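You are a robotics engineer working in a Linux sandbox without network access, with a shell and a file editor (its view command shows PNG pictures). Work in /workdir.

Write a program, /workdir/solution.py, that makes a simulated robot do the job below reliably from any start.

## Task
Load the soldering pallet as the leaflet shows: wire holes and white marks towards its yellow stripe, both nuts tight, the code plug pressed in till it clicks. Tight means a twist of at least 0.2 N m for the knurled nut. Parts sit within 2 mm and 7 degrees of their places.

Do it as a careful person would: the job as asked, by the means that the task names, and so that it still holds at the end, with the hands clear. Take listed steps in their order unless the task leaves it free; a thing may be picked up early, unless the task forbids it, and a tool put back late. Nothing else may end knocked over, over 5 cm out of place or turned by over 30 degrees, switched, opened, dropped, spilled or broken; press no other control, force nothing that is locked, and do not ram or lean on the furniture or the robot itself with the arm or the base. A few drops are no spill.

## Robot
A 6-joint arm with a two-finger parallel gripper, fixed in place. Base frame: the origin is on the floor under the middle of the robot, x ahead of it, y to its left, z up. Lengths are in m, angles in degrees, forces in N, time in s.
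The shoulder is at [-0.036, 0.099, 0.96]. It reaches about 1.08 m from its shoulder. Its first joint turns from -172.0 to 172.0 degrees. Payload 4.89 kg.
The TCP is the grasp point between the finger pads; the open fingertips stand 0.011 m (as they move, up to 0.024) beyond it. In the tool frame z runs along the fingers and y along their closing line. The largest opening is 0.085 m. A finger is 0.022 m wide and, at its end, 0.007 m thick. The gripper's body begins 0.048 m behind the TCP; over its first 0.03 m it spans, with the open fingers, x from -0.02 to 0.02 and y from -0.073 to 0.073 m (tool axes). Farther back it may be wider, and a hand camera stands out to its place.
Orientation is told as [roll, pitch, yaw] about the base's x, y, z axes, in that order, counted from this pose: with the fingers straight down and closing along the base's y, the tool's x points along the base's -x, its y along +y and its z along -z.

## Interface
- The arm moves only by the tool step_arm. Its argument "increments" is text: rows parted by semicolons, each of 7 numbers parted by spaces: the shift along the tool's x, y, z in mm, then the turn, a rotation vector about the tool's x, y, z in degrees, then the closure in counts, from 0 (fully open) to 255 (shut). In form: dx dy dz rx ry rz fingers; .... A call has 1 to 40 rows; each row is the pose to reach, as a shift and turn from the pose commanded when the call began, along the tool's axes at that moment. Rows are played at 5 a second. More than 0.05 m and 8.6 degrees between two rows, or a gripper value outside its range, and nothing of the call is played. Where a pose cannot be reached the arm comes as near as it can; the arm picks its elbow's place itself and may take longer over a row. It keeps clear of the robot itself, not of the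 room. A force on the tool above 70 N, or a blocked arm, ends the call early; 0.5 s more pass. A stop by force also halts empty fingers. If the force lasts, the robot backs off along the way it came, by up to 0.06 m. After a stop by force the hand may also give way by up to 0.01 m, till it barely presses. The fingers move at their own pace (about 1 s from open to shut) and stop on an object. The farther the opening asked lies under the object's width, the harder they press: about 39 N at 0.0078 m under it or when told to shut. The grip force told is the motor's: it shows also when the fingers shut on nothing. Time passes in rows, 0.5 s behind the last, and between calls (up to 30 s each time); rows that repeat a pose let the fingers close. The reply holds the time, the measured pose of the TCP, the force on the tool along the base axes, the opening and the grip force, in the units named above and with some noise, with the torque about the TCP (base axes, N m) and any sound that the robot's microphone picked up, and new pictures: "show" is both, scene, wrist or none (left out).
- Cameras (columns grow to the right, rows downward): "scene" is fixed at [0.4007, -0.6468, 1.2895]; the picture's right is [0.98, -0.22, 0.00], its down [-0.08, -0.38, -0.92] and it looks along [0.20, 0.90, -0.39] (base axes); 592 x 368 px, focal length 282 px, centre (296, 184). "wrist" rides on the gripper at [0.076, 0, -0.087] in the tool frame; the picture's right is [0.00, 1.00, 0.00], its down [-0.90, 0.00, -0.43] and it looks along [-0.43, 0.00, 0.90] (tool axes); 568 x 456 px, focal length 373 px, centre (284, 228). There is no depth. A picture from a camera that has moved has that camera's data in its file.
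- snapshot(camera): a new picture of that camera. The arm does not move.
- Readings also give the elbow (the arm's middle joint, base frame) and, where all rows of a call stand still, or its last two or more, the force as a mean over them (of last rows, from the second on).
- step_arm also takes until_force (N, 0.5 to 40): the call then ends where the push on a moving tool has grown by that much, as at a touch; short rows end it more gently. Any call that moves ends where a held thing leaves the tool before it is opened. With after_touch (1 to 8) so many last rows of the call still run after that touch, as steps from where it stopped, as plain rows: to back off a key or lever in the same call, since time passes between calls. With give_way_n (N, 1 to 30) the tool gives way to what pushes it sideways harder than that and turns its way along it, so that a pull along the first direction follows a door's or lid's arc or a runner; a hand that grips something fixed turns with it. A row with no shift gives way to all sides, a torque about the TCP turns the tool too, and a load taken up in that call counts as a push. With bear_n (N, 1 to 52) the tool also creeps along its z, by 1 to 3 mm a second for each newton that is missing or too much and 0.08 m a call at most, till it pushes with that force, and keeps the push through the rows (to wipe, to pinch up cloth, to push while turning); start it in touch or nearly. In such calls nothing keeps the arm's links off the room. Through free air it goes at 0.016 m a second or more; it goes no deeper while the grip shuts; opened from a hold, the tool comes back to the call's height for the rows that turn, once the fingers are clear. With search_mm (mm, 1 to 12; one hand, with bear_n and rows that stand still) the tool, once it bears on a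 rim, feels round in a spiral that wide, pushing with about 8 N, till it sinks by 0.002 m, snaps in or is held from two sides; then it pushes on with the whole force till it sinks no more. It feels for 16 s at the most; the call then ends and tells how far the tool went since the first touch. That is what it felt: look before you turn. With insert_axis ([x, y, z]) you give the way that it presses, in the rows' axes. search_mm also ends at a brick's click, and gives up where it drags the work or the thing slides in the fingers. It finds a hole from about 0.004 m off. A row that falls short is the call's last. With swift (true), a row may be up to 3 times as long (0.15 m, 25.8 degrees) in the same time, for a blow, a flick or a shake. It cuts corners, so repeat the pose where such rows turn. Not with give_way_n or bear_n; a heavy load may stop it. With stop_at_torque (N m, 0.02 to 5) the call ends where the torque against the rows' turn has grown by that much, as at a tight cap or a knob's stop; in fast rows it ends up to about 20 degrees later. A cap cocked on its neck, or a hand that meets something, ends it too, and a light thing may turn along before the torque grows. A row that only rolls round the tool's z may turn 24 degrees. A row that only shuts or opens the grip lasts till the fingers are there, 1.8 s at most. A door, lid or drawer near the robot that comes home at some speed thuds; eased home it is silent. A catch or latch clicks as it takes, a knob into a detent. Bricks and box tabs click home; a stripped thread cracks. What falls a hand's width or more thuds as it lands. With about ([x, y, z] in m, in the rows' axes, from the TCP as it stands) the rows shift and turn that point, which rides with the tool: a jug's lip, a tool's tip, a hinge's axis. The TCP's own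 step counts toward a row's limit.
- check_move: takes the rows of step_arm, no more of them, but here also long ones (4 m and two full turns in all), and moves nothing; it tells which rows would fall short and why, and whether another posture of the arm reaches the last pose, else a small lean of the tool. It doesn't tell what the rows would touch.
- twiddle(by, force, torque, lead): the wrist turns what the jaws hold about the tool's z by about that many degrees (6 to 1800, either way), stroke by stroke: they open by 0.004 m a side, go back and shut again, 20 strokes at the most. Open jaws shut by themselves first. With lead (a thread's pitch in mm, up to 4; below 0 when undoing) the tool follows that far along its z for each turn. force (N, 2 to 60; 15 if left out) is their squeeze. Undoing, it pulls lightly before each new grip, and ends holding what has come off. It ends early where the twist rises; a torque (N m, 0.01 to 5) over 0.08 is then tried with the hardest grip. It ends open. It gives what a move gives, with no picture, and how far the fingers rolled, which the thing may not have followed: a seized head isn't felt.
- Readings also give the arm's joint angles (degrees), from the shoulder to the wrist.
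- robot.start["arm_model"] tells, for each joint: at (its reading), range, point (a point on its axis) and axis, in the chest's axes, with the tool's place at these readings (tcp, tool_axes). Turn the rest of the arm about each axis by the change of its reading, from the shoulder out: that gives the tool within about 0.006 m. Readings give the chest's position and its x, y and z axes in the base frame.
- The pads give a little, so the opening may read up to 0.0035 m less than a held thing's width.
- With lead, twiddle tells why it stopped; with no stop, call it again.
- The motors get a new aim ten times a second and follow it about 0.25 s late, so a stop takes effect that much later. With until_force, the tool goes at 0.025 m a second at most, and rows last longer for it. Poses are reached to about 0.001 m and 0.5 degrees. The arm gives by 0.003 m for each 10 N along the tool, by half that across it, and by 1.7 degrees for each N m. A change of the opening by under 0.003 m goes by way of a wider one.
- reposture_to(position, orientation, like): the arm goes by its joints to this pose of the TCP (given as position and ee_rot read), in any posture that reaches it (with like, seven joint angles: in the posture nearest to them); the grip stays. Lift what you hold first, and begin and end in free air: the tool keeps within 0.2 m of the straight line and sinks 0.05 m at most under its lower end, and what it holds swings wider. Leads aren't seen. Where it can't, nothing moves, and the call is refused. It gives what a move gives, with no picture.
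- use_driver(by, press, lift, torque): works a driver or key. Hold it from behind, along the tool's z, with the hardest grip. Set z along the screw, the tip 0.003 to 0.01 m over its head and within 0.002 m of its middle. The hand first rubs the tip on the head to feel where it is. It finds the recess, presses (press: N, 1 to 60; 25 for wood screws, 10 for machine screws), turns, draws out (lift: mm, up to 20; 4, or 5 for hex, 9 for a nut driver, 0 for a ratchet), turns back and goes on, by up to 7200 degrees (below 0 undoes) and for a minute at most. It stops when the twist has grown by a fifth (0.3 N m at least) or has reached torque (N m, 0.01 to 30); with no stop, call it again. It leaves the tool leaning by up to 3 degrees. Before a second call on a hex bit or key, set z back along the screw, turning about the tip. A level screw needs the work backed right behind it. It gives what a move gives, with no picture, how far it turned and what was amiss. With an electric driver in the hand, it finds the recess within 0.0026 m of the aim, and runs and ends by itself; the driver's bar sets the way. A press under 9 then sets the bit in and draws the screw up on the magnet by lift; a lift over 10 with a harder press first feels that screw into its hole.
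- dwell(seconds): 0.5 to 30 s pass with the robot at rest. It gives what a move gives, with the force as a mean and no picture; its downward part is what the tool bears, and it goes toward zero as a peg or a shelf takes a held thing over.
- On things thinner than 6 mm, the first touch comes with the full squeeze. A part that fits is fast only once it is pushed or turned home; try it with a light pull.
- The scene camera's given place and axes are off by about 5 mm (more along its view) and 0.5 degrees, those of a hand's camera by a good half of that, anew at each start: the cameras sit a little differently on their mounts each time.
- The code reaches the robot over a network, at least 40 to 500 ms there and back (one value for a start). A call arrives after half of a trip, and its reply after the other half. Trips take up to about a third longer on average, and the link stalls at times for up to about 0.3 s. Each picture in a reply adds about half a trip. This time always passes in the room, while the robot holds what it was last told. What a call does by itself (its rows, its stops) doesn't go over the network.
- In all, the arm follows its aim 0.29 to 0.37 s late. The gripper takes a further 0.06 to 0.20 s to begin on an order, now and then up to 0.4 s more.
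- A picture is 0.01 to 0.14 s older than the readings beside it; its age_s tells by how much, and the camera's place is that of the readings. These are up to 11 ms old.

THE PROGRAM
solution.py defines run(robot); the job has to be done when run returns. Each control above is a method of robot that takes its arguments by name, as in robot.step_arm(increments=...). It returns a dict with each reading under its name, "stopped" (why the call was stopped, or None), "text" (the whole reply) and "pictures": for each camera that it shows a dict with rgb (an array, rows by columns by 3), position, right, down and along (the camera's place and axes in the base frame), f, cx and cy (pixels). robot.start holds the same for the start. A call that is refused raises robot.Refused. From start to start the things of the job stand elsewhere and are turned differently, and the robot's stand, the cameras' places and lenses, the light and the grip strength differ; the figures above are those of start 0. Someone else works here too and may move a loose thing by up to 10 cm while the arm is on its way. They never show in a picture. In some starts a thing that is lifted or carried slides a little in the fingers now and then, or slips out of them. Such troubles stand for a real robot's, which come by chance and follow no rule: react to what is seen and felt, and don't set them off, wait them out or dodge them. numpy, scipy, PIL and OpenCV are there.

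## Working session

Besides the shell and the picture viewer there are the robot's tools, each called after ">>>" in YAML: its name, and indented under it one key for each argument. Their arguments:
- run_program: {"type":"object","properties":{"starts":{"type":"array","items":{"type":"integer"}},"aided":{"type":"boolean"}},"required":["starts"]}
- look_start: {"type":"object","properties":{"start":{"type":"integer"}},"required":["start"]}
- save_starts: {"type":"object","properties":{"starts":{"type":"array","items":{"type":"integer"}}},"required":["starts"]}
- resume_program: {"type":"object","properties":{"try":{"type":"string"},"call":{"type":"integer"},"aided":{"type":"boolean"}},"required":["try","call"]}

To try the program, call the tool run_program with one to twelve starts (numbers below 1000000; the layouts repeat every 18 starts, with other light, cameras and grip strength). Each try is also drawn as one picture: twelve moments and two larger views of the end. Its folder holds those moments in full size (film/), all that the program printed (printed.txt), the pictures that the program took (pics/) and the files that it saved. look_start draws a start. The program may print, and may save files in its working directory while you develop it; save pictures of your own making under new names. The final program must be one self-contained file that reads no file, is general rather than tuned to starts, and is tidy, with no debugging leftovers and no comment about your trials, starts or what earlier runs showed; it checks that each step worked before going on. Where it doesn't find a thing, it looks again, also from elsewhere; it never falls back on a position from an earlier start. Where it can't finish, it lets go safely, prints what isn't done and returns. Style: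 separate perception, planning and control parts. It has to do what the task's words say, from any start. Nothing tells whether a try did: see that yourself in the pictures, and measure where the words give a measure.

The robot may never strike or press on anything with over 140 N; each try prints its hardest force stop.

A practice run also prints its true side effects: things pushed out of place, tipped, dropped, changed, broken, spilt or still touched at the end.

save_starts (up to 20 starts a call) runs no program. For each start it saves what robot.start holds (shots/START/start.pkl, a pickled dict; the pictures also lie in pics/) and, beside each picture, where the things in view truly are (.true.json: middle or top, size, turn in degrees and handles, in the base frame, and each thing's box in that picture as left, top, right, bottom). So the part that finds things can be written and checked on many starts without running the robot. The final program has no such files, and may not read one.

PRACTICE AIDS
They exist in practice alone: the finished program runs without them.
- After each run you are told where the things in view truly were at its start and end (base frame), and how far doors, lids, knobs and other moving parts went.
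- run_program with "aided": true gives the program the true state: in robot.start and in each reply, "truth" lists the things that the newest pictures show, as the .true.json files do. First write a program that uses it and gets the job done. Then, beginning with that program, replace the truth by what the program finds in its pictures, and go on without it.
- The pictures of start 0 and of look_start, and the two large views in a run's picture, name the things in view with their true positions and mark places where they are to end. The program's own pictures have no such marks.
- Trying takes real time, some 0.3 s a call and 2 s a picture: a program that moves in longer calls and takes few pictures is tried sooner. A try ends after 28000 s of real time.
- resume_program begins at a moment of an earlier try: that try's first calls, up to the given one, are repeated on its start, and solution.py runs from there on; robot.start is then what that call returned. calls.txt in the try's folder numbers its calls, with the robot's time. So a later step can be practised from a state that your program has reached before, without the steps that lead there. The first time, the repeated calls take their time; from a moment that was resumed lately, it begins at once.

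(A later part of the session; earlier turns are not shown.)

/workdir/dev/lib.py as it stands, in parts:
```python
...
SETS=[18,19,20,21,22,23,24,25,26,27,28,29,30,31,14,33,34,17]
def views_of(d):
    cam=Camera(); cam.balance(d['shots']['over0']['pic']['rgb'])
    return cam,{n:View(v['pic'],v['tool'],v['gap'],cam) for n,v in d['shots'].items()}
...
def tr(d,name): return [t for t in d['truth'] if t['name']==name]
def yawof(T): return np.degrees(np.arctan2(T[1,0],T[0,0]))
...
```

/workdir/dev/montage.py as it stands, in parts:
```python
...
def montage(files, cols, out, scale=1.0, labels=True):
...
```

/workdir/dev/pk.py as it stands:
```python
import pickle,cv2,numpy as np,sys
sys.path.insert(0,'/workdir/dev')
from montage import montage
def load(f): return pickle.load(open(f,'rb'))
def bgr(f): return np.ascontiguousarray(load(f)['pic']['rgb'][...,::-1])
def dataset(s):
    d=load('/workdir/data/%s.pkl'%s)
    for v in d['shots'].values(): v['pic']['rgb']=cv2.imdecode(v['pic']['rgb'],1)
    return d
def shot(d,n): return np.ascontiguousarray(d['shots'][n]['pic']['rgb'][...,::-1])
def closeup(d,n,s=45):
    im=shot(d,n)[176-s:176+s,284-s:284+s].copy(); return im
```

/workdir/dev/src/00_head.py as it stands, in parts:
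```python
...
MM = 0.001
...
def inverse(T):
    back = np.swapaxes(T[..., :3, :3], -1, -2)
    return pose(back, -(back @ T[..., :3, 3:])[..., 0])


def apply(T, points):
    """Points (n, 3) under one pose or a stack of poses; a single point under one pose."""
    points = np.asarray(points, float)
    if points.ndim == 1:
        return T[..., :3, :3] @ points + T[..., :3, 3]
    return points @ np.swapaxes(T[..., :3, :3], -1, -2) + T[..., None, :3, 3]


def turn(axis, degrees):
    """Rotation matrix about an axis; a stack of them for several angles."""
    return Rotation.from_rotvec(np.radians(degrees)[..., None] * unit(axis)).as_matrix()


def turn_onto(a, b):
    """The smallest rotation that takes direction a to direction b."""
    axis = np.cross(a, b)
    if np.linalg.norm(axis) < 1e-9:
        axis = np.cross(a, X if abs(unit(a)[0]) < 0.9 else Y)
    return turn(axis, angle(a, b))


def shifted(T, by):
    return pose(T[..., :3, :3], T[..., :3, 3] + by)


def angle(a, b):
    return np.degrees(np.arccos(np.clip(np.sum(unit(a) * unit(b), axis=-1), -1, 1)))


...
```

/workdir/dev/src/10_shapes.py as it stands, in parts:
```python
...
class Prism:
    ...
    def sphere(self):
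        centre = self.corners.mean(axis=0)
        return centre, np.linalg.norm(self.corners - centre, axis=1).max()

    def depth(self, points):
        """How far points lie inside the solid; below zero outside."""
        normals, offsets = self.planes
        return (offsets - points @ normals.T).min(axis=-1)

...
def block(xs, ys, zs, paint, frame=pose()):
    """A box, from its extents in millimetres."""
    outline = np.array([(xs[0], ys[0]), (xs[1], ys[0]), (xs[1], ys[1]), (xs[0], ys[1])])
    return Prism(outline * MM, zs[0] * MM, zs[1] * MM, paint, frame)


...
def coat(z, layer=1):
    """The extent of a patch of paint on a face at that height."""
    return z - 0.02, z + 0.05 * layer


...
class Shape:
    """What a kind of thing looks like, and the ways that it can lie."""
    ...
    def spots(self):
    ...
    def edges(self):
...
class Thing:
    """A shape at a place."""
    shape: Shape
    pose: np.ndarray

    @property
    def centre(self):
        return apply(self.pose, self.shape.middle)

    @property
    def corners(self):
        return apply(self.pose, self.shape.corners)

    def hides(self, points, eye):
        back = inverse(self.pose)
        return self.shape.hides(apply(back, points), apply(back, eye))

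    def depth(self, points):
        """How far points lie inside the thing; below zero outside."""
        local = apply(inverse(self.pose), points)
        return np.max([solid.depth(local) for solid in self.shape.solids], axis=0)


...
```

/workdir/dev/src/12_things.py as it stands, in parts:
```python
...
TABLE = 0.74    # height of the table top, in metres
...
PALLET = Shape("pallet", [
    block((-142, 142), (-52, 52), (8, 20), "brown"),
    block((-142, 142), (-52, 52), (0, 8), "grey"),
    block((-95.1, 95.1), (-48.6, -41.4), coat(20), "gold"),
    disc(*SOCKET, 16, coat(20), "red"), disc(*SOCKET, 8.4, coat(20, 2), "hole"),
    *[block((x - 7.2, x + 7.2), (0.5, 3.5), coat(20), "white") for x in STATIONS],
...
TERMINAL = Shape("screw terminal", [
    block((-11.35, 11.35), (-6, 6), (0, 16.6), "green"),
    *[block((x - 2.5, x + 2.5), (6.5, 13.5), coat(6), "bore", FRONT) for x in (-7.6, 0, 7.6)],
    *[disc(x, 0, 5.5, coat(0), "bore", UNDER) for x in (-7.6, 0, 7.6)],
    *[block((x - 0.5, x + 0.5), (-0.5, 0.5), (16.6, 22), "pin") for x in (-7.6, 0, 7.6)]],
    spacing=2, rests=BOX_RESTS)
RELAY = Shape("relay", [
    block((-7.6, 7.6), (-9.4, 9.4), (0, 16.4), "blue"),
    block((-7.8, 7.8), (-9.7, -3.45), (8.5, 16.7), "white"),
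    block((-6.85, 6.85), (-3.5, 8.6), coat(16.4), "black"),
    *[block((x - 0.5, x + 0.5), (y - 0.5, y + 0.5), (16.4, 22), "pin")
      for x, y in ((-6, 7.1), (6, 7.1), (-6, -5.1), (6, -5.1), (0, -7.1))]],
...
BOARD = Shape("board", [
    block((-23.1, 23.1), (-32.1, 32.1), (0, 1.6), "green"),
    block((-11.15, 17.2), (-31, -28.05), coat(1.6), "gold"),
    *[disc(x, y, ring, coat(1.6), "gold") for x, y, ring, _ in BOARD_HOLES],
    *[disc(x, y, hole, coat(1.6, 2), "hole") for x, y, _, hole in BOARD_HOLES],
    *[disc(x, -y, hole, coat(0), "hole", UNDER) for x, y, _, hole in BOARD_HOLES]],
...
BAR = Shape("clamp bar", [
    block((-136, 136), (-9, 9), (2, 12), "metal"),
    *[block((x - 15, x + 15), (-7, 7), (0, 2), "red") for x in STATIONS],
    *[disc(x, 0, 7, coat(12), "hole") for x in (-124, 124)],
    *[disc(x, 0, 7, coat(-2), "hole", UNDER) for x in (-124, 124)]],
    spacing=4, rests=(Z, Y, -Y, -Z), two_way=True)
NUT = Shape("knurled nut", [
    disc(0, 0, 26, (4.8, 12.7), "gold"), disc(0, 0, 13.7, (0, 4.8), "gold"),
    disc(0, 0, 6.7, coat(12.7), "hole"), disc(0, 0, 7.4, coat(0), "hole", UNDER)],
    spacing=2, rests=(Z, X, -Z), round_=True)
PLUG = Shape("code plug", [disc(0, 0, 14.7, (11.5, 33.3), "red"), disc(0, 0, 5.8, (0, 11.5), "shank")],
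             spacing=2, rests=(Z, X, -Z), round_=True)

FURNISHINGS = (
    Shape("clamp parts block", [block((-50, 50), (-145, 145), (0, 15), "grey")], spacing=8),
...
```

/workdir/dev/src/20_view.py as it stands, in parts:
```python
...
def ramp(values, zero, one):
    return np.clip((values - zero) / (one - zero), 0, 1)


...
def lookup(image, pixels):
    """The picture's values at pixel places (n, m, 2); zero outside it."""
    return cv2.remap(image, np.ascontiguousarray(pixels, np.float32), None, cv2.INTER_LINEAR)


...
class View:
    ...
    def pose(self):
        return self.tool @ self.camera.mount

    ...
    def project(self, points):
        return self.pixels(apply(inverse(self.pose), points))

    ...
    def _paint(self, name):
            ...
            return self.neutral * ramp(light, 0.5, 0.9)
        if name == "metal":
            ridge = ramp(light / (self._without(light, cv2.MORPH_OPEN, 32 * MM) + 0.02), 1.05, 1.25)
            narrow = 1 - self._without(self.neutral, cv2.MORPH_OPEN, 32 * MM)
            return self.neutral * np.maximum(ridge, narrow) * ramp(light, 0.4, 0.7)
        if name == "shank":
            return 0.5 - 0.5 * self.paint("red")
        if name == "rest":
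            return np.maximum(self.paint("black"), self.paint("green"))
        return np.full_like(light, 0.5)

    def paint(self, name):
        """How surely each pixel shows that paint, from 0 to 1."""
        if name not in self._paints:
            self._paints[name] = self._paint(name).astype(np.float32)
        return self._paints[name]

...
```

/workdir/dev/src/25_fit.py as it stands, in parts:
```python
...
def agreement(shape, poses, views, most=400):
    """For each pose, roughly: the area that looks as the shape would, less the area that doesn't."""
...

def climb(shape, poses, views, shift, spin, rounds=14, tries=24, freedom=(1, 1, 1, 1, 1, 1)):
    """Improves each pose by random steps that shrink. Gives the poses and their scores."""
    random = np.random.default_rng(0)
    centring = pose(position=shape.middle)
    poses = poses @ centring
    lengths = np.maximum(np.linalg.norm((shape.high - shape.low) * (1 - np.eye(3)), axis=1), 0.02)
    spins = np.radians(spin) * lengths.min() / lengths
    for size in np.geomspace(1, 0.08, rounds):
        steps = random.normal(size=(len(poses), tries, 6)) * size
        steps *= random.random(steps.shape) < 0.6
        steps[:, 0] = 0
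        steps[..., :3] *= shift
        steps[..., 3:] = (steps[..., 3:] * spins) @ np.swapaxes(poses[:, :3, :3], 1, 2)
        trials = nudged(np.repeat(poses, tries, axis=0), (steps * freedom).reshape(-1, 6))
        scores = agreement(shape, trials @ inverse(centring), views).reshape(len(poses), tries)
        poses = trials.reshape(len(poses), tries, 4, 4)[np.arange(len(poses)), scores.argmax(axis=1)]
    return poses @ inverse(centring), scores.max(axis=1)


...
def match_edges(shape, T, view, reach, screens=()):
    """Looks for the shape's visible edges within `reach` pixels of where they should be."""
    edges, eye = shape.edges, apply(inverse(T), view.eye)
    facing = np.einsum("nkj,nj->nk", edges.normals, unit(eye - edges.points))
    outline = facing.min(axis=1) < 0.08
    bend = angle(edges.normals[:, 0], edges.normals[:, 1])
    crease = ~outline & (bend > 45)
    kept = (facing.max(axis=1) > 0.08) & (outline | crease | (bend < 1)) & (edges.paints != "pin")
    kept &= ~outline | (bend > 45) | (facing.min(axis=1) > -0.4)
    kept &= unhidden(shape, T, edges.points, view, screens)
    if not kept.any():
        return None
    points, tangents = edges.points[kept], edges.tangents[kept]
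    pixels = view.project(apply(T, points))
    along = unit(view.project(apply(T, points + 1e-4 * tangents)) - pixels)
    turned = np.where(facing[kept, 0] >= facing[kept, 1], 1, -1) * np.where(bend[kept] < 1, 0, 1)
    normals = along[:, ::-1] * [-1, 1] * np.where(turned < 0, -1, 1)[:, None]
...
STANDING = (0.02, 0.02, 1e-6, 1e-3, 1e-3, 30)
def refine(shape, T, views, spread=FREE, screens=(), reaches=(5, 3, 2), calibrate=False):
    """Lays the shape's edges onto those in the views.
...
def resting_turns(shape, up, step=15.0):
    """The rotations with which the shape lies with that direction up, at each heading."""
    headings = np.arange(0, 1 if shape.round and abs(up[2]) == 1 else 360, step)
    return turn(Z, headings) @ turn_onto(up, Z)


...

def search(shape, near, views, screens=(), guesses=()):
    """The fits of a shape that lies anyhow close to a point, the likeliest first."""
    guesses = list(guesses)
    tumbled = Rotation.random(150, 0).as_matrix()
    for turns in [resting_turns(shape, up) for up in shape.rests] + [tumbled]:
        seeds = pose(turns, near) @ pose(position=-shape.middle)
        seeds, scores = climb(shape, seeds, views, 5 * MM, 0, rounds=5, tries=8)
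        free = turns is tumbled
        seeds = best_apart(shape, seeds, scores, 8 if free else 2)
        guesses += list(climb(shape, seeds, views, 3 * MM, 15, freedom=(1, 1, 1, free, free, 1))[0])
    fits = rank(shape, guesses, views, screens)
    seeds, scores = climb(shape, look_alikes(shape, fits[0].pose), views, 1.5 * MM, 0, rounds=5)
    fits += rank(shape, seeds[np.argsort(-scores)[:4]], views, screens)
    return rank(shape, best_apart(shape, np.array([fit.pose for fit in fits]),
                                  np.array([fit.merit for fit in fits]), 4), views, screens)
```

View /workdir/view/a.png

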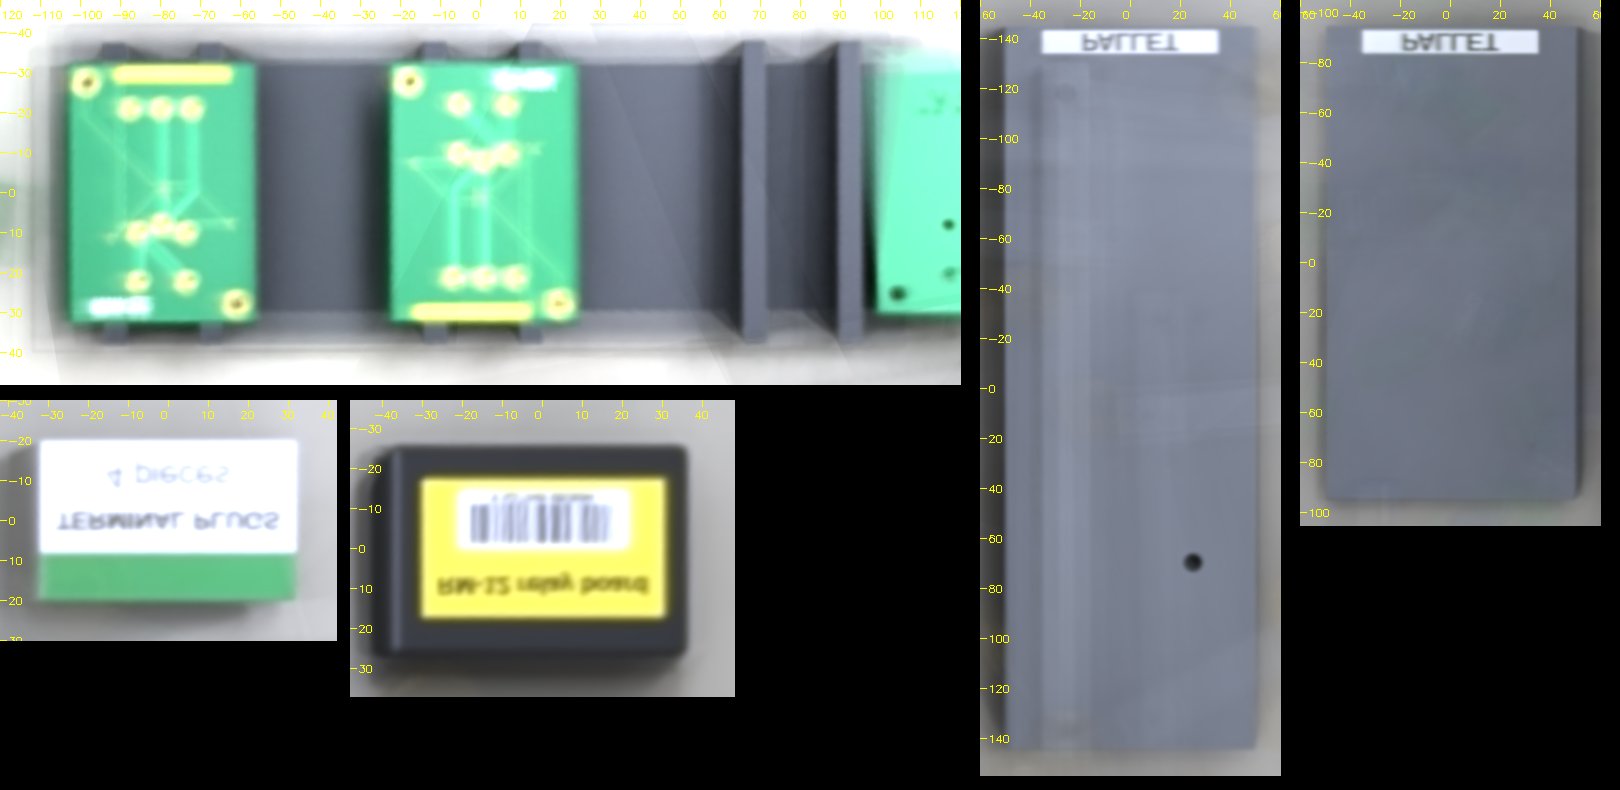

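```bash
cd /workdir/dev && python3 - <<'E'
p='/workdir/dev/src/12_things.py'; s=open(p).read()
a=s.index('FURNISHINGS')
s=s[:a]+'''LEAFLET = Shape("leaflet", [
    block((-210, 210), (0, 4), (0, 328), "white", pose(turn(X, -36.0)))], spacing=12)

FURNISHINGS = (
    Shape("clamp parts block", [block((-50, 50), (-145, 145), (0, 15), "grey")], 8, two_way=True),
    Shape("flat parts block", [block((-50, 50), (-95, 95), (0, 8), "grey")], 8, two_way=True),
    Shape("board rest", [block((-110, 110), (-38, 38), (0, 4), "rest"),
                         *[block((x + dx - 3, x + dx + 3), (-38, 38), (4, 13), "rest")
                           for x, dx in product((-80, 0, 80), (-12, 12))]], 6, two_way=True),
    Shape("plug carton", [block((-32, 32), (-20, 20), (0, 16), "white"),
                          block((-32, 32), (8.3, 20), coat(16), "green")], 4),
    Shape("board case", [block((-37.5, 37), (-26, 26), (0, 17), "black"),
                         block((-30.5, 30.5), (-17.5, 17.5), coat(17), "gold"),
                         block((-21, 22), (-15, 0), coat(17, 2), "white")], 4))


'''
open(p,'w').write(s)
E
cat > src/30_survey.py <<'E'
# ---- Finding things on the table -----------------------------------------------------

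class Chart:
    """The table from above, pieced together from views."""
    CELL = 2 * MM

    def __init__(self, views, low, high):
        self.views, self.low = views, np.asarray(low, float)
        self.cells = np.stack(np.meshgrid(*[np.arange(a, b, self.CELL) for a, b in zip(low, high)]), -1)
        self._pixels = {}

    def layer(self, paints, height):
        """How surely each cell shows one of the paints at that height over the table."""
        if height not in self._pixels:
            points = np.dstack([self.cells, np.full(self.cells.shape[:2], TABLE + height)])
            self._pixels[height] = [view.project(points).astype(np.float32) for view in self.views]
        total, weight = 0.0, 0.05
        for view, pixels in zip(self.views, self._pixels[height]):
            total = total + lookup(np.max([view.paint(p) for p in paints], axis=0) * view.clear, pixels)
            weight = weight + lookup(view.clear, pixels)
        return total / weight

    def patches(self, layer, size, rim, step, count):
        """Level poses of the rectangles that stand out most from a rim around them."""
        inner, outer = (tuple(int(round(side / self.CELL)) | 1 for side in sides)
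                        for sides in (size, np.add(size, 2 * rim)))
        side = int(np.hypot(*layer.shape))
        found = []
        for heading in np.arange(0, 180, step):
            warp = cv2.getRotationMatrix2D(np.array(layer.shape[::-1]) / 2, heading, 1)
            warp[:, 2] += (side - np.array(layer.shape[::-1])) / 2
            turned = cv2.warpAffine(layer, warp, (side, side))
            core, whole = (cv2.boxFilter(turned, -1, box, normalize=False) for box in (inner, outer))
            score = core / np.prod(inner) - 0.8 * (whole - core) / (np.prod(outer) - np.prod(inner))
            peaks = np.argwhere((score == cv2.dilate(score, np.ones((7, 7)))) & (score > 0.12))
            cells = np.c_[peaks[:, ::-1], np.ones(len(peaks))] @ cv2.invertAffineTransform(warp).T
            found += [(score[tuple(peak)], heading, self.low + self.CELL * cell)
                      for peak, cell in zip(peaks, cells)]
        kept = []
        for _, heading, place in sorted(found, key=lambda item: -item[0]):
            T = pose(turn(Z, heading), [*place, TABLE])
            if all(np.any(np.abs((inverse(other) @ T)[:2, 3]) > 0.75 * np.asarray(size)) for other in kept):
                kept.append(T)
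            if len(kept) == count:
                break
        return kept


def best_views(views, point, count):
    """The nearest views that have the point well inside the picture."""
    def showing(view):
        around = view.project(point[None])[0] + 14 * np.array([[[0, 0], [1, 1], [1, -1], [-1, 1], [-1, -1]]])
        return lookup(view.clear, around).min() > 0.5
    return sorted(filter(showing, views), key=lambda view: np.linalg.norm(view.eye - point))[:count]


def settle(shape, seeds, views, shift=8 * MM, spin=10, screens=()):
    """The best fit of a shape that stands on the table, from rough poses."""
    seeds, scores = climb(shape, np.array(seeds), views, shift, spin, freedom=(1, 1, 0, 0, 0, 1))
    return refine(shape, seeds[np.argmax(scores)], views, STANDING, screens)


def find_standing(shape, chart, screens=()):
    """The fit of a large thing that stands on the table, or None."""
    bulk = shape.solids[0]
    layer = chart.layer(np.unique(shape.spots.paints[shape.spots.areas > 1e-5]), bulk.high)
    size = np.ptp(bulk.outline, axis=0)
    places = chart.patches(layer, size, 10 * MM, 6, 4)
    places = [T for T in places if all(thing.depth(T[None, :3, 3] + 2 * MM * Z) < 0 for thing in screens)]
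    if not places:
        return None
    seeds = [T @ pose(turn(Z, half)) for T in places for half in (0.0, 180.0)]
    fits = [settle(shape, seeds[i:i + 2], chart.views, screens=screens) for i in range(0, len(seeds), 2)]
    best = max(fits, key=lambda fit: fit.edges + fit.area)
    return best if best.edges + best.area > 0.5 else None


def find_leaflet(views, near):
    """The leaflet that leans away from the robot behind a point of the table."""
    seeds = [pose(turn(Z, -90.0), [near[0] + ahead, near[1] + aside, TABLE])
             for ahead, aside in product(np.arange(0.08, 0.3, 0.02), (-0.08, 0, 0.08))]
    seeds = np.array(seeds)[np.argsort(-agreement(LEAFLET, np.array(seeds), views))[:3]]
    return settle(LEAFLET, seeds, views, 15 * MM, 8)


# For each part: its paints, the heights to look at, the patch that it makes, the rim, the angle step.
SIGNS = {BAR: (("metal",), (0.012, 0.025), (0.272, 0.016), 0.01, 2),
         BOARD: (("green", "gold"), (0.014,), (0.046, 0.064), 0.008, 10),
         NUT: (("gold",), (0.01, 0.024), (0.02, 0.02), 0.012, 180),
         TERMINAL: (("green",), (0.012,), (0.014, 0.014), 0.014, 180),
         RELAY: (("blue",), (0.01,), (0.016, 0.016), 0.014, 180),
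         PLUG: (("red",), (0.022,), (0.012, 0.012), 0.014, 180)}


def find_parts(shape, chart, count, screens):
    """Up to `count` parts of one kind that are not among the things already known."""
    paints, heights, size, rim, step = SIGNS[shape]
    places = [shifted(T, height * Z) for height in heights
              for T in chart.patches(chart.layer(paints, height), size, rim, step, count + 4)]
    found, tried = [], []
    for T in places:
        point = T[:3, 3]
        inside = any(thing.depth(point[None] - 2 * MM * Z) > (0 if thing.shape is not shape else -0.01)
                     for thing in screens if thing.shape is not BOARD or shape is BOARD)
        views = best_views(chart.views, point, 9 if shape is BAR else 4)
        if inside or not views or any(np.linalg.norm(point - other) < size[1] for other in tried):
            continue
        near = [thing for thing in screens
                if np.linalg.norm(thing.centre - point) < thing.shape.radius + shape.radius + 0.03]
        fit = search(shape, point, views, near, heading=T[:3, 0] if shape is BAR else None)[0]
        tried.append(apply(fit.pose, shape.middle))
        found.append(fit)
    kept = []
    for fit in sorted(found, key=lambda fit: -fit.merit):
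        thing = Thing(shape, fit.pose, fit.merit)
        if fit.merit > 0.6 and all(np.linalg.norm(thing.centre - other.centre) > 0.7 * size[1] for other in kept):
            kept.append(thing)
    return kept[:count]


E
python3 - <<'E'
p='/workdir/dev/src/10_shapes.py'; s=open(p).read()
s=s.replace("    shape: Shape\n    pose: np.ndarray\n","    shape: Shape\n    pose: np.ndarray\n    merit: float = 0.0\n")
open(p,'w').write(s)
p='/workdir/dev/src/25_fit.py'; s=open(p).read()
s=s.replace('''def search(shape, near, views, screens=(), guesses=()):
    """The fits of a shape that lies anyhow close to a point, the likeliest first."""
    guesses = list(guesses)
    tumbled = Rotation.random(150, 0).as_matrix()
    for turns in [resting_turns(shape, up) for up in shape.rests] + [tumbled]:
''','''def search(shape, near, views, screens=(), heading=None):
    """The fits of a shape that lies anyhow close to a point, the likeliest first.

    A long shape needs the heading of its x axis."""
    guesses = []
    tumbled = Rotation.random(150, 0).as_matrix()
    resting = [resting_turns(shape, up) for up in shape.rests]
    if heading is not None:
        along = turn_onto(X, heading)
        tumbled = along @ turn(X, np.arange(15.0, 360, 30))
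        resting = [along @ turn_onto(up, Z)[None] if up[2] > -1 else along @ turn(X, [180.0])
                   for up in shape.rests]
    for turns in resting + [tumbled]:
''')
s=s.replace("freedom=(1, 1, 1, free, free, 1))[0])","freedom=(1, 1, 1, free, free, 1))[0])")
open(p,'w').write(s)
E
cat > t_survey.py <<'E'
from lib import *
import pickle
cal=pickle.load(open('/workdir/data/cal.pkl','rb'))
TN={BAR:'clamp bar',BOARD:'relay board',NUT:'knurled nut',TERMINAL:'screw terminal',RELAY:'cube relay',PLUG:'code plug'}
FN=['clamp parts block','flat parts block','small board rest','plug carton','board case']
sets=[int(a) for a in sys.argv[1:]] or SETS
for s in sets:
    d=dataset(s); cam,V=views_of(d); t0=time.time(); msg=[]
    f=find_standing(PALLET,Chart([V['over0']],(0.25,-0.15),(1.05,0.9)))
    e=(f.pose[:2,3]-cal[s][1][:2,3])*1000; msg.append('pallet %.0f %.0f %.1f q%.2f'%(*e,yawof(f.pose)+90,f.edges+f.area))
    P=cal[s][1][:3,3]; cam.mount=cal[s][0]
    vs=[V[n] for n in V if n.startswith('surv')]
    lf=find_leaflet([V['over0']],P); t=[t for t in tr(d,'leaflet') if abs(t['centre'][1]-P[1])<.2][0]
    lf2=find_leaflet(vs+[V['over0']],P); lf3=find_leaflet(vs+[V['over0']],P+[0,-.5,0])
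    c=lambda f:apply(f.pose,LEAFLET.middle)
    msg.append('leaf %s %.0f | %s %.0f | %s %.0f'%(((c(lf)-t['centre'])[:2]*1000).round(),yawof(lf.pose)-t['yaw'],((c(lf2)-t['centre'])[:2]*1000).round(),yawof(lf2.pose)-t['yaw'],((c(lf3)-P-[.308,-.54,0])[:2]*1000).round(),yawof(lf3.pose)+90))
    chart=Chart(vs,P[:2]+[-.3,-.56],P[:2]+[.2,.4]); known=[Thing(PALLET,cal[s][1]),Thing(LEAFLET,lf2.pose)]
    for sh,n in zip(FURNISHINGS,FN):
        f=find_standing(sh,chart,known)
        if f is None: msg.append('NO '+n); continue
        known.append(Thing(sh,f.pose)); t=tr(d,n)
        if t:
            e=np.linalg.norm(known[-1].centre[:2]-t[0]['centre'][:2])*1000; dy=(yawof(f.pose)-t[0]['yaw']+90)%180-90
            if e>2 or abs(dy)>2 or f.edges+f.area<.9: msg.append('%s err %.0f %.0f q%.2f'%(n,e,dy,f.edges+f.area))
    t1=time.time()
    for sh,n in ((BAR,1),(BOARD,3),(NUT,2),(TERMINAL,3),(RELAY,3),(PLUG,1)):
        th=find_parts(sh,chart,n+1,known); known+=th[:n]; ts=tr(d,TN[sh]); o=[]
        for k,x in enumerate(th):
            t=min(ts,key=lambda t:np.linalg.norm(x.centre-t['centre'])); e=np.linalg.norm(x.centre-t['centre'])*1000; dt=angle(x.pose[:3,2],Z)-t['tilt']
            o.append('%.2f'%x.merit+('' if e<3 and abs(dt)<8 else '(e%.0f t%.0f)'%(e,dt))+('X' if k>=n else ''))
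        msg.append(sh.name.split()[-1]+' '+' '.join(o)+(' MISSING' if len(th)<n else ''))
    print(s,'; '.join(msg),'%.0f+%.0fs'%(t1-t0,time.time()-t1),flush=True)
    pickle.dump([(k.shape.name,k.pose) for k in known],open('/workdir/data/world_%d.pkl'%s,'wb'))
E
export OMP_NUM_THREADS=1 OPENBLAS_NUM_THREADS=1; python3 t_survey.py 18 19 20 21 > /tmp/a.txt 2>&1 & python3 t_survey.py 33 34 17 14 > /tmp/b.txt 2>&1; wait; cat /tmp/a.txt /tmp/b.txt
```

```text
18 pallet 4 -1 0.2 q1.49; leaf [95. 53.] 1 | [78. 22.] 11 | [16. 70.] 16; bar 1.62 1.26(e283 t4)X; board 1.70 1.68 1.31; nut 1.84 1.74 1.44(e339 t-61)X; terminal 1.80 1.77 1.77 1.46(e243 t66)X; relay 1.50 1.42(e538 t148) 1.31(e611 t176) 1.31(e780 t139)X; plug 1.50 1.49(e259 t20)X 4+35s
19 pallet -1 1 0.3 q1.40; leaf [7. 5.] 0 | [6. 3.] 0 | [ 16. 123.] -3; bar 1.46(e234 t-85) 1.40X; board 1.52 1.52 1.50; nut 1.87(e189 t76) 1.34(e255 t86) 1.32X; terminal 1.76 1.70 1.66 1.38(e180 t55)X; relay 1.40(e511 t96) 1.26(e601 t140) 1.25(e349 t114) 1.23(e581 t131)X; plug 1.50 4+38s
20 pallet 3 0 0.1 q1.73; leaf [72. -4.] 8 | [5. 5.] -0 | [ 12. 185.] -3; bar 1.71 1.62(e244 t2)X; board 1.67 1.67 1.33; nut 1.84 1.73 1.30(e159 t47)X; terminal 1.92 1.87 1.80 1.46(e153 t63)X; relay 1.89 1.47(e710 t71) 1.24(e645 t165) 1.23(e769 t56)X; plug 1.62 4+36s
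21 pallet 4 2 -0.1 q1.56; leaf [111. -14.] 6 | [5. 3.] -0 | [ -0. 158.] 11; bar 1.70 1.60(e293 t0)X; board 1.69 1.67 1.66; nut 1.85(e255 t105) 1.77 1.60X; terminal 1.90 1.85 1.60 1.45(e203 t68)X; relay 1.92(e4 t-0) 1.41(e577 t107) 1.36(e545 t149) 1.29(e649 t109)X; plug 1.57 1.20(e46 t40)X 3+39s
33 pallet 2 -1 0.2 q1.51; leaf [ 91. -22.] -3 | [6. 1.] 0 | [ 6. 48.] 0; small board rest err 33 -0 q1.18; bar 1.73 1.60(e279 t5)X; board 1.70 1.67 MISSING; nut 1.88(e71 t-103) 1.72 1.37(e310 t-118)X; terminal 1.87 1.78 1.64 1.41(e131 t46)X; relay 1.72 1.34(e446 t97) 1.28(e499 t136) 1.27(e522 t109)X; plug 1.58 4+34s
34 pallet 4 -0 0.1 q1.51; leaf [ -2. 111.] -0 | [ 7. -2.] -1 | [3. 4.] 24; bar 2.02 1.71(e22 t4)X; board 1.68 1.60 MISSING; nut 1.74(e221 t104) 1.59 1.58(e1 t9)X; terminal 1.76 1.62 1.62 1.24(e171 t65)X; relay 1.41(e401 t146) 1.32(e425 t99) 1.27(e506 t104) 1.22(e363 t114)X; plug 1.49(e130 t44) 1.40X 4+43s
17 pallet -1 -2 0.1 q1.51; leaf [ 6. 14.] 0 | [ 3. 63.] 0 | [ 19. -22.] 14; bar 1.56(e433 t-57) 1.22(e3 t2)X; board 1.69 1.69 1.68; nut 1.65 1.62(e94 t49) 1.62X; terminal 1.82 1.81 1.73 1.40(e110 t95)X; relay 1.94 1.80 1.35(e637 t153) 1.31(e558 t58)X; plug 1.51 4+37s
14 pallet -3 -2 0.1 q1.54; leaf [92. 18.] 2 | [-9. -0.] -0 | [  6. 159.] 15; clamp parts block err 10 -0 q1.64; bar 2.00 1.57(e270 t17)X; board 1.72 1.72 1.70; nut 1.69 1.58 1.08(e192 t80)X; terminal 1.92 1.91(e5 t1) 1.63(e5 t1) 1.52(e302 t-55)X; relay 1.40(e644 t114) 1.34(e743 t109) 1.26(e670 t152) 1.19(e543 t116)X; plug 0.87 4+33s
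```

```bash
cd /workdir/dev && cat > t_chart.py <<'E'
from lib import *
import pickle
cal=pickle.load(open('/workdir/data/cal.pkl','rb'))
ims=[]
SH={s.name:s for s in (PALLET,LEAFLET,BAR,BOARD,NUT,TERMINAL,RELAY,PLUG)+FURNISHINGS}
for s in [int(a) for a in sys.argv[1:]]:
    d=dataset(s); cam,V=views_of(d); cam.mount=cal[s][0]; P=cal[s][1][:3,3]
    vs=[V[n] for n in V if n.startswith('surv')]
    chart=Chart(vs,P[:2]+[-.3,-.56],P[:2]+[.25,.4])
    out=0
    for n,c,h in [('green',(0,200,0),.012),('gold',(0,200,255),.01),('red',(0,0,255),.022),('brown',(40,70,120),.02),('blue',(255,60,0),.01),('grey',(70,70,70),.01),('metal',(185,185,185),.018)]:
        out=out+chart.layer((n,),h)[...,None]*np.array(c,np.float32)
    im=np.ascontiguousarray(np.clip(out,0,255).astype(np.uint8)); im=cv2.resize(im,None,fx=1.6,fy=1.6)
    for n,T in pickle.load(open('/workdir/data/world_%d.pkl'%s,'rb')):
        c=(apply(T,SH[n].corners)[:,:2]-chart.low)/chart.CELL*1.6
        cv2.polylines(im,[cv2.convexHull(c.astype(np.int32))],True,(255,0,255),1)
    cv2.putText(im,str(s),(5,20),0,.6,(255,255,0),2); ims.append(im)
montage(ims,4,'/workdir/view/a.png')
E
python3 t_chart.py 18 19 34 17
```

```text
(no output)
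```

View /workdir/view/a.png

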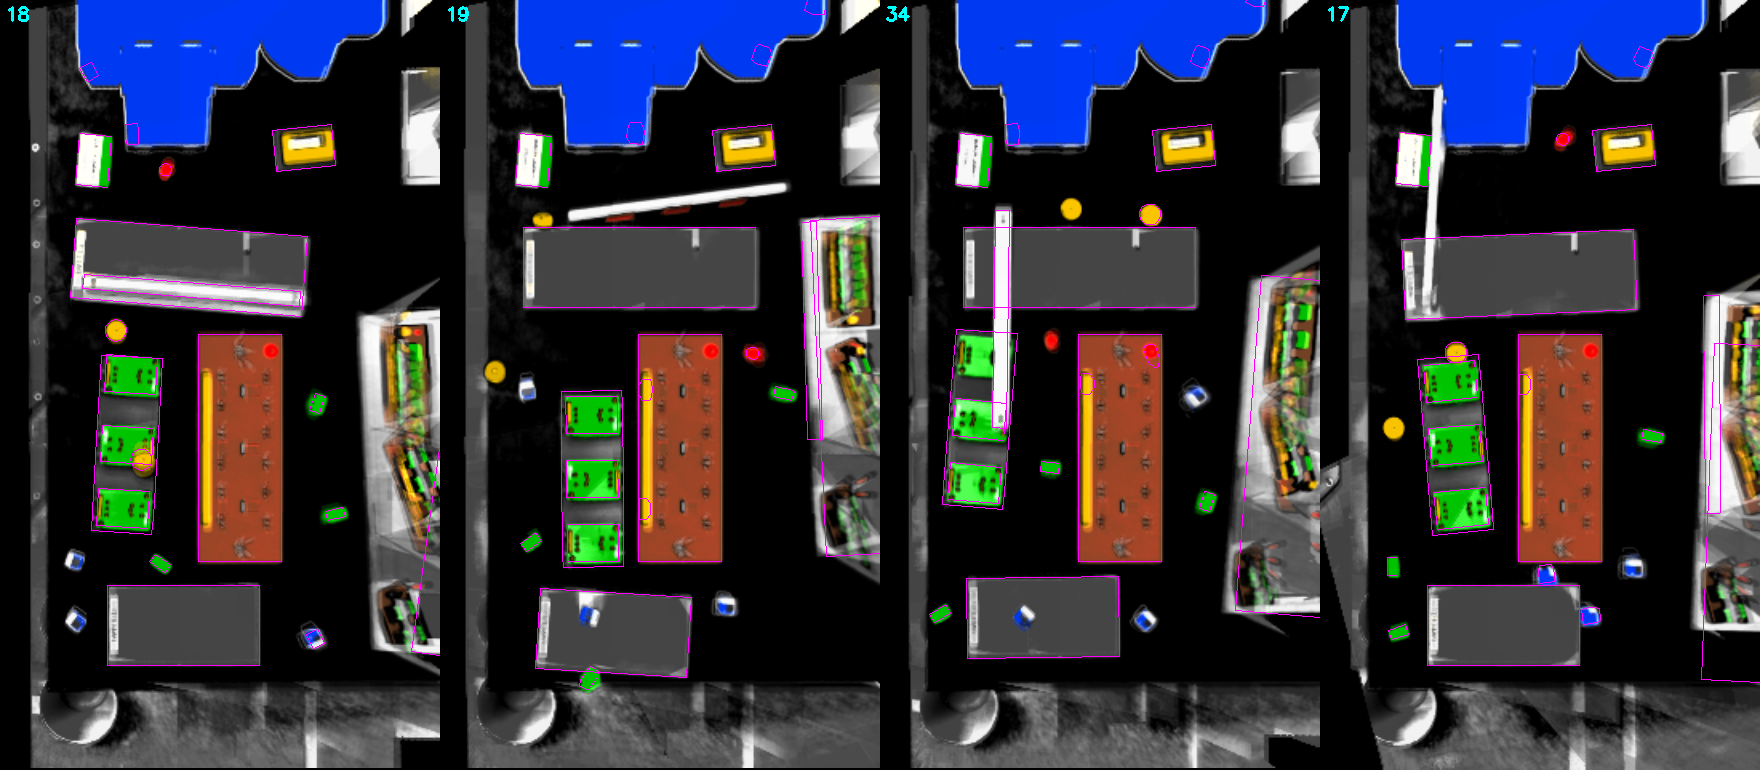

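```bash
cd /workdir/dev && python3 - <<'E'
p='/workdir/dev/src/12_things.py'; s=open(p).read()
s=s.replace('''    block((-210, 210), (0, 4), (0, 328), "white", pose(turn(X, -36.0)))], spacing=12)''','''    block((-210, 210), (0, 4), (0, 328), "sheet", pose(turn(X, -36.0))),
    block((-250, 250), (-45, -1), coat(0), "table"),
    *[block(xs, (0, 70), coat(0), "table") for xs in ((-250, -211), (211, 250))]], spacing=10)''')
open(p,'w').write(s)
p='/workdir/dev/src/20_view.py'; s=open(p).read()
s=s.replace('''np.maximum(self.paint("black"), self.paint("green"))''','''np.maximum(self.paint("black"), 0.6 * self.paint("green"))
        if name == "table":
            return (1 - self.neutral) * ramp(strength, 0.2, 0.1)
        if name == "sheet":
            return 0.6 - 0.6 * self.paint("table")''')
open(p,'w').write(s)
p='/workdir/dev/src/25_fit.py'; s=open(p).read()
s=s.replace('''& (edges.paints != "pin")''','''
    kept &= ~np.isin(edges.paints, ("pin", "table"))''').replace("(bend < 1)) \n","(bend < 1))\n")
open(p,'w').write(s)
p='/workdir/dev/src/30_survey.py'; s=open(p).read()
s=s.replace('''    def patches(self, layer, size, rim, step, count):''','''    def footprint(self, outlines, margin):
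        """1 in the cells that lie within the margin of any set of points, seen from above."""
        mask = np.zeros(self.cells.shape[:2], np.uint8)
        for points in outlines:
            cells = np.round((points[:, :2] - self.low) / self.CELL).astype(np.int32)
            cv2.fillConvexPoly(mask, cv2.convexHull(cells), 1)
        return cv2.dilate(mask, np.ones((2 * round(margin / self.CELL) + 1,) * 2, np.uint8))

    def patches(self, layer, size, rim, step, count):''')
s=s.replace("(score > 0.12))","(score > 0.15))")
s=s.replace('''    seeds = [pose(turn(Z, -90.0), [near[0] + ahead, near[1] + aside, TABLE])
             for ahead, aside in product(np.arange(0.08, 0.3, 0.02), (-0.08, 0, 0.08))]
    seeds = np.array(seeds)[np.argsort(-agreement(LEAFLET, np.array(seeds), views))[:3]]
    return settle(LEAFLET, seeds, views, 15 * MM, 8)''','''    seeds = np.array([pose(turn(Z, -90.0), [near[0] + ahead, near[1] + aside, TABLE]) for ahead, aside
                      in product(np.arange(0.08, 0.3, 0.02), np.arange(-0.12, 0.13, 0.04))])
    return settle(LEAFLET, seeds[np.argsort(-agreement(LEAFLET, seeds, views))[:4]], views, 15 * MM, 4)''')
s=s.replace("climb(shape, np.array(seeds), views, shift, spin, freedom","climb(shape, np.array(seeds), views, shift, spin, most=1500, freedom")
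a=s.index('def find_parts')
s=s[:a]+'''def find_parts(shape, chart, count, known, anywhere=False):
    """Up to `count` parts of one kind that are not among the things already known.

    Unless `anywhere` is set, it doesn't look on things of the part's own colour."""
    paints, heights, size, rim, step = SIGNS[shape]
    explained = [apply(thing.pose, prism.corners) for thing in known for prism in thing.shape.prisms
                 if prism.paint == "sheet" or prism.paint in paints and prism.sphere[1] > 7 * MM
                 and (thing.shape is shape or not anywhere and thing.shape is not BOARD
                      or not anywhere and not prism.flat)]
    open_ = 1 - chart.footprint(explained, 4 * MM)
    places = []
    for height in heights:
        layer = chart.layer(paints, height) * open_
        if size[0] < 0.03 and not anywhere:
            layer -= np.minimum(layer, cv2.dilate(cv2.erode(layer, np.ones((19, 19))), np.ones((31, 31))))
        places += [shifted(T, height * Z) for T in chart.patches(layer, size, rim, step, count + 2)]
    found = []
    for T in places:
        point, views = T[:3, 3], best_views(chart.views, T[:3, 3], 9 if shape is BAR else 4)
        if not views or any(np.linalg.norm(point - thing.centre) < size[1] for thing in found):
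            continue
        fit = search(shape, point, views, near(known, point, shape.radius + 0.03),
                     heading=T[:3, 0] if shape is BAR else None)[0]
        found.append(Thing(shape, fit.pose, fit.merit))
    kept = [thing for thing in known if thing.shape is shape]
    before = len(kept)
    for thing in sorted(found, key=lambda thing: -thing.merit):
        if thing.merit > 0.8 and all(np.linalg.norm(thing.centre - other.centre) > 0.7 * size[1] for other in kept):
            kept.append(thing)
    return kept[before:before + count]


def near(things, point, reach):
    return [thing for thing in things if np.linalg.norm(thing.centre - point) < thing.shape.radius + reach]


'''
open(p,'w').write(s)
p='/workdir/dev/src/25_fit.py'; s=open(p).read()
s=s.replace("rounds=14, tries=24, freedom","rounds=14, tries=24, most=400, freedom").replace("scores = agreement(shape, trials @ inverse(centring), views)","scores = agreement(shape, trials @ inverse(centring), views, most)")
s=s.replace("def search(shape, near, views","def search(shape, point, views").replace("seeds = pose(turns, near)","seeds = pose(turns, point)")
open(p,'w').write(s)
p='/workdir/dev/t_survey.py'; s=open(p).read()
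s=s.replace("Thing(LEAFLET,lf2.pose)]","Thing(LEAFLET,lf2.pose),Thing(LEAFLET,lf3.pose)]")
open(p,'w').write(s)
E
export OMP_NUM_THREADS=1 OPENBLAS_NUM_THREADS=1; python3 t_survey.py 18 19 20 21 22 23 24 25 26 > /tmp/a.txt 2>&1 & python3 t_survey.py 27 28 29 30 31 33 34 17 14 > /tmp/b.txt 2>&1; wait; cat /tmp/a.txt /tmp/b.txt
```

```text
18 pallet 4 -1 0.2 q1.49; leaf [6. 5.] 0 | [ 6. -1.] 0 | [16. 50.] 12; bar 1.44(e21 t1) 1.42(e8 t44)X; board 1.70 1.68 1.31; nut 1.84 1.74; terminal 1.80 1.77 1.77; relay 1.50 1.46 1.44; plug 1.50 8+28s
19 pallet -1 2 0.3 q1.40; leaf [7. 5.] 0 | [6. 4.] 0 | [-33. 181.] 4; bar 1.45(e234 t-85) 1.40X; board 1.52 1.52 1.50; nut 1.32 1.30; terminal 1.76 1.70 1.66; relay 1.43 1.37 1.29; plug 1.50 7+25s
20 pallet 3 0 0.1 q1.73; leaf [5. 6.] -0 | [ 6. -2.] -0 | [12.  5.] 12; bar 1.73 1.55(e240 t2)X; board 1.67 1.67 1.33; nut 1.84 1.73; terminal 1.92 1.87 1.80; relay 1.89 1.58 1.51; plug 1.62 8+23s
21 pallet 4 2 -0.0 q1.56; leaf [ 6. -4.] -0 | [ 5. -3.] -0 | [ 5. 22.] 13; bar 1.70 1.63(e292 t0)X; board 1.69 1.67 1.66; nut 1.77 1.61; terminal 1.90 1.85 1.60; relay 1.92(e4 t-0) 1.43 1.39 1.28(e561 t150)X; plug 1.57 8+29s
22 pallet 1 -4 0.1 q1.56; leaf [ 6. -3.] -0 | [ 5. -2.] -0 | [22. 25.] 14; bar 1.71 1.20(e239 t1)X; board 1.66 1.65 1.64; nut 1.88 1.80; terminal 1.97(e7 t3) 1.81 1.65; relay 1.48 1.41 MISSING; plug 1.46 8+26s
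23 pallet 2 1 -0.3 q1.58; leaf [ 15. -95.] -0 | [ 6. -3.] -0 | [12. 29.] 4; bar 1.96 1.44(e290 t6)X; board 1.71 1.69 1.64; nut 1.75 MISSING; terminal 1.81 1.76 1.73; relay 1.52 1.52 1.44; plug 1.22 8+31s
24 pallet 3 -1 -0.4 q1.65; leaf [6. 3.] 0 | [6. 3.] 0 | [13. 11.] 12; bar 1.82 1.59(e389 t-24)X; board 1.69 1.68 1.62; nut 1.79 1.71; terminal 1.85 1.81 1.80; relay 1.69 1.35 1.32 1.32(e474 t120)X; plug 1.45 1.37(e212 t30)X 7+32s
25 pallet 1 -0 -0.2 q1.44; leaf [ 7. -5.] -0 | [ 5. -3.] -0 | [14. 14.] 16; bar 1.46 1.44(e397 t-89)X; board 1.69 1.67 1.61; nut 1.77 1.72; terminal 1.93 1.78(e5 t1) 1.62; relay 1.47 1.41 1.35; plug 1.44 7+31s
26 pallet 2 1 0.4 q1.54; leaf [ 7. -1.] -0 | [6. 0.] -0 | [21. 19.] 17; bar 1.75 1.43(e251 t4)X; board 1.70 1.69 1.62; nut 1.76 1.66; terminal 1.94 1.69 1.65; relay 1.51 1.45 1.37; plug 1.38 6+26s
27 pallet 2 1 -0.3 q1.68; leaf [2. 3.] 1 | [ 5. -3.] 0 | [14. 15.] 13; small board rest err 1 0 q0.75; bar 1.83(e1 t12) 1.15(e269 t12)X; board 1.67 1.53 1.50(e277 t153) 1.20(e7 t176)X; nut 1.77 1.73 0.82(e172 t-77)X; terminal 1.85 1.78 1.77 1.42(e229 t89)X; relay 1.60 1.53 1.50; plug 1.62 8+30s
28 pallet 1 5 -0.1 q1.67; leaf [ 5. -1.] 0 | [ 5. -1.] 0 | [ 0. 38.] 15; bar 1.86 1.15(e366 t-2)X; board 1.69 1.67 1.25; nut 1.84 1.43; terminal 1.93 1.89 1.86; relay 1.51 1.49 1.35 1.33(e545 t129)X; plug 1.63 7+27s
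29 pallet -0 3 0.3 q1.54; leaf [ 7. -5.] 0 | [ 5. -5.] 0 | [16. 39.] 11; bar 1.68 1.46(e17 t3)X; board 1.68 1.66 1.66 1.36(e283 t154)X; nut 1.65 1.57(e1 t8); terminal 1.83 1.71 1.63; relay 1.53 1.43 1.36; plug 1.48 7+27s
30 pallet -1 1 0.2 q1.69; leaf [ 5. -8.] -0 | [ 5. -3.] -0 | [15. 15.] 17; small board rest err 0 -1 q0.78; bar 2.01 1.50(e254 t2)X; board 1.65 MISSING; nut 1.70 1.65 0.80(e51 t2)X; terminal 1.92 1.90 1.83 1.33(e151 t69)X; relay 1.57 1.51 1.49; plug 1.52 7+29s
31 pallet -1 2 -0.1 q1.42; leaf [ 6. -4.] -0 | [ 5. -1.] -0 | [15. 46.] 16; bar 1.76 1.62(e12 t4)X; board 1.59 1.56 1.53; nut 1.76 1.65 0.81(e80 t1)X; terminal 1.87 1.82 1.76; relay 1.37 1.30 1.08(e3 t10); plug 1.05 8+30s
33 pallet 2 -1 0.2 q1.51; leaf [ 7. -5.] 0 | [ 6. -5.] 0 | [21. 23.] 16; small board rest err 39 -0 q0.81; bar 1.67(e14 t7) 1.49(e6 t6)X; board 1.71 1.70 1.67; nut 1.72 MISSING; terminal 1.87 1.78 1.64; relay 1.72 1.36 1.30; plug 1.58 7+28s
34 pallet 4 -0 0.1 q1.51; leaf [ 7. -3.] -0 | [ 6. -2.] -0 | [17. -4.] 16; small board rest err 1 -0 q0.76; bar 2.02 1.22(e330 t3)X; board 1.68 1.60 MISSING; nut 1.59 1.58(e1 t9); terminal 1.76 1.62 1.62 1.25(e175 t72)X; relay 1.28 1.28 1.27; plug 1.40 7+33s
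17 pallet -1 -2 0.1 q1.51; leaf [ 7. -1.] 0 | [ 6. -0.] 0 | [20. 21.] 12; bar 1.56(e433 t-57) 1.22(e3 t2)X; board 1.69 1.69 1.68; nut 1.65 1.62; terminal 1.82 1.81 1.73; relay 1.94 1.80 1.46; plug 1.51 8+29s
14 pallet -3 -2 0.1 q1.54; leaf [7. 4.] -0 | [6. 3.] -0 | [24.  9.] 19; bar 2.00 1.48(e189 t2)X; board 1.72 1.72 1.70 0.98(e292 t98)X; nut 1.68 1.58; terminal 1.92 1.91(e5 t1) 1.63(e5 t1); relay 1.46 1.44 1.37; plug 0.87 7+22s
```

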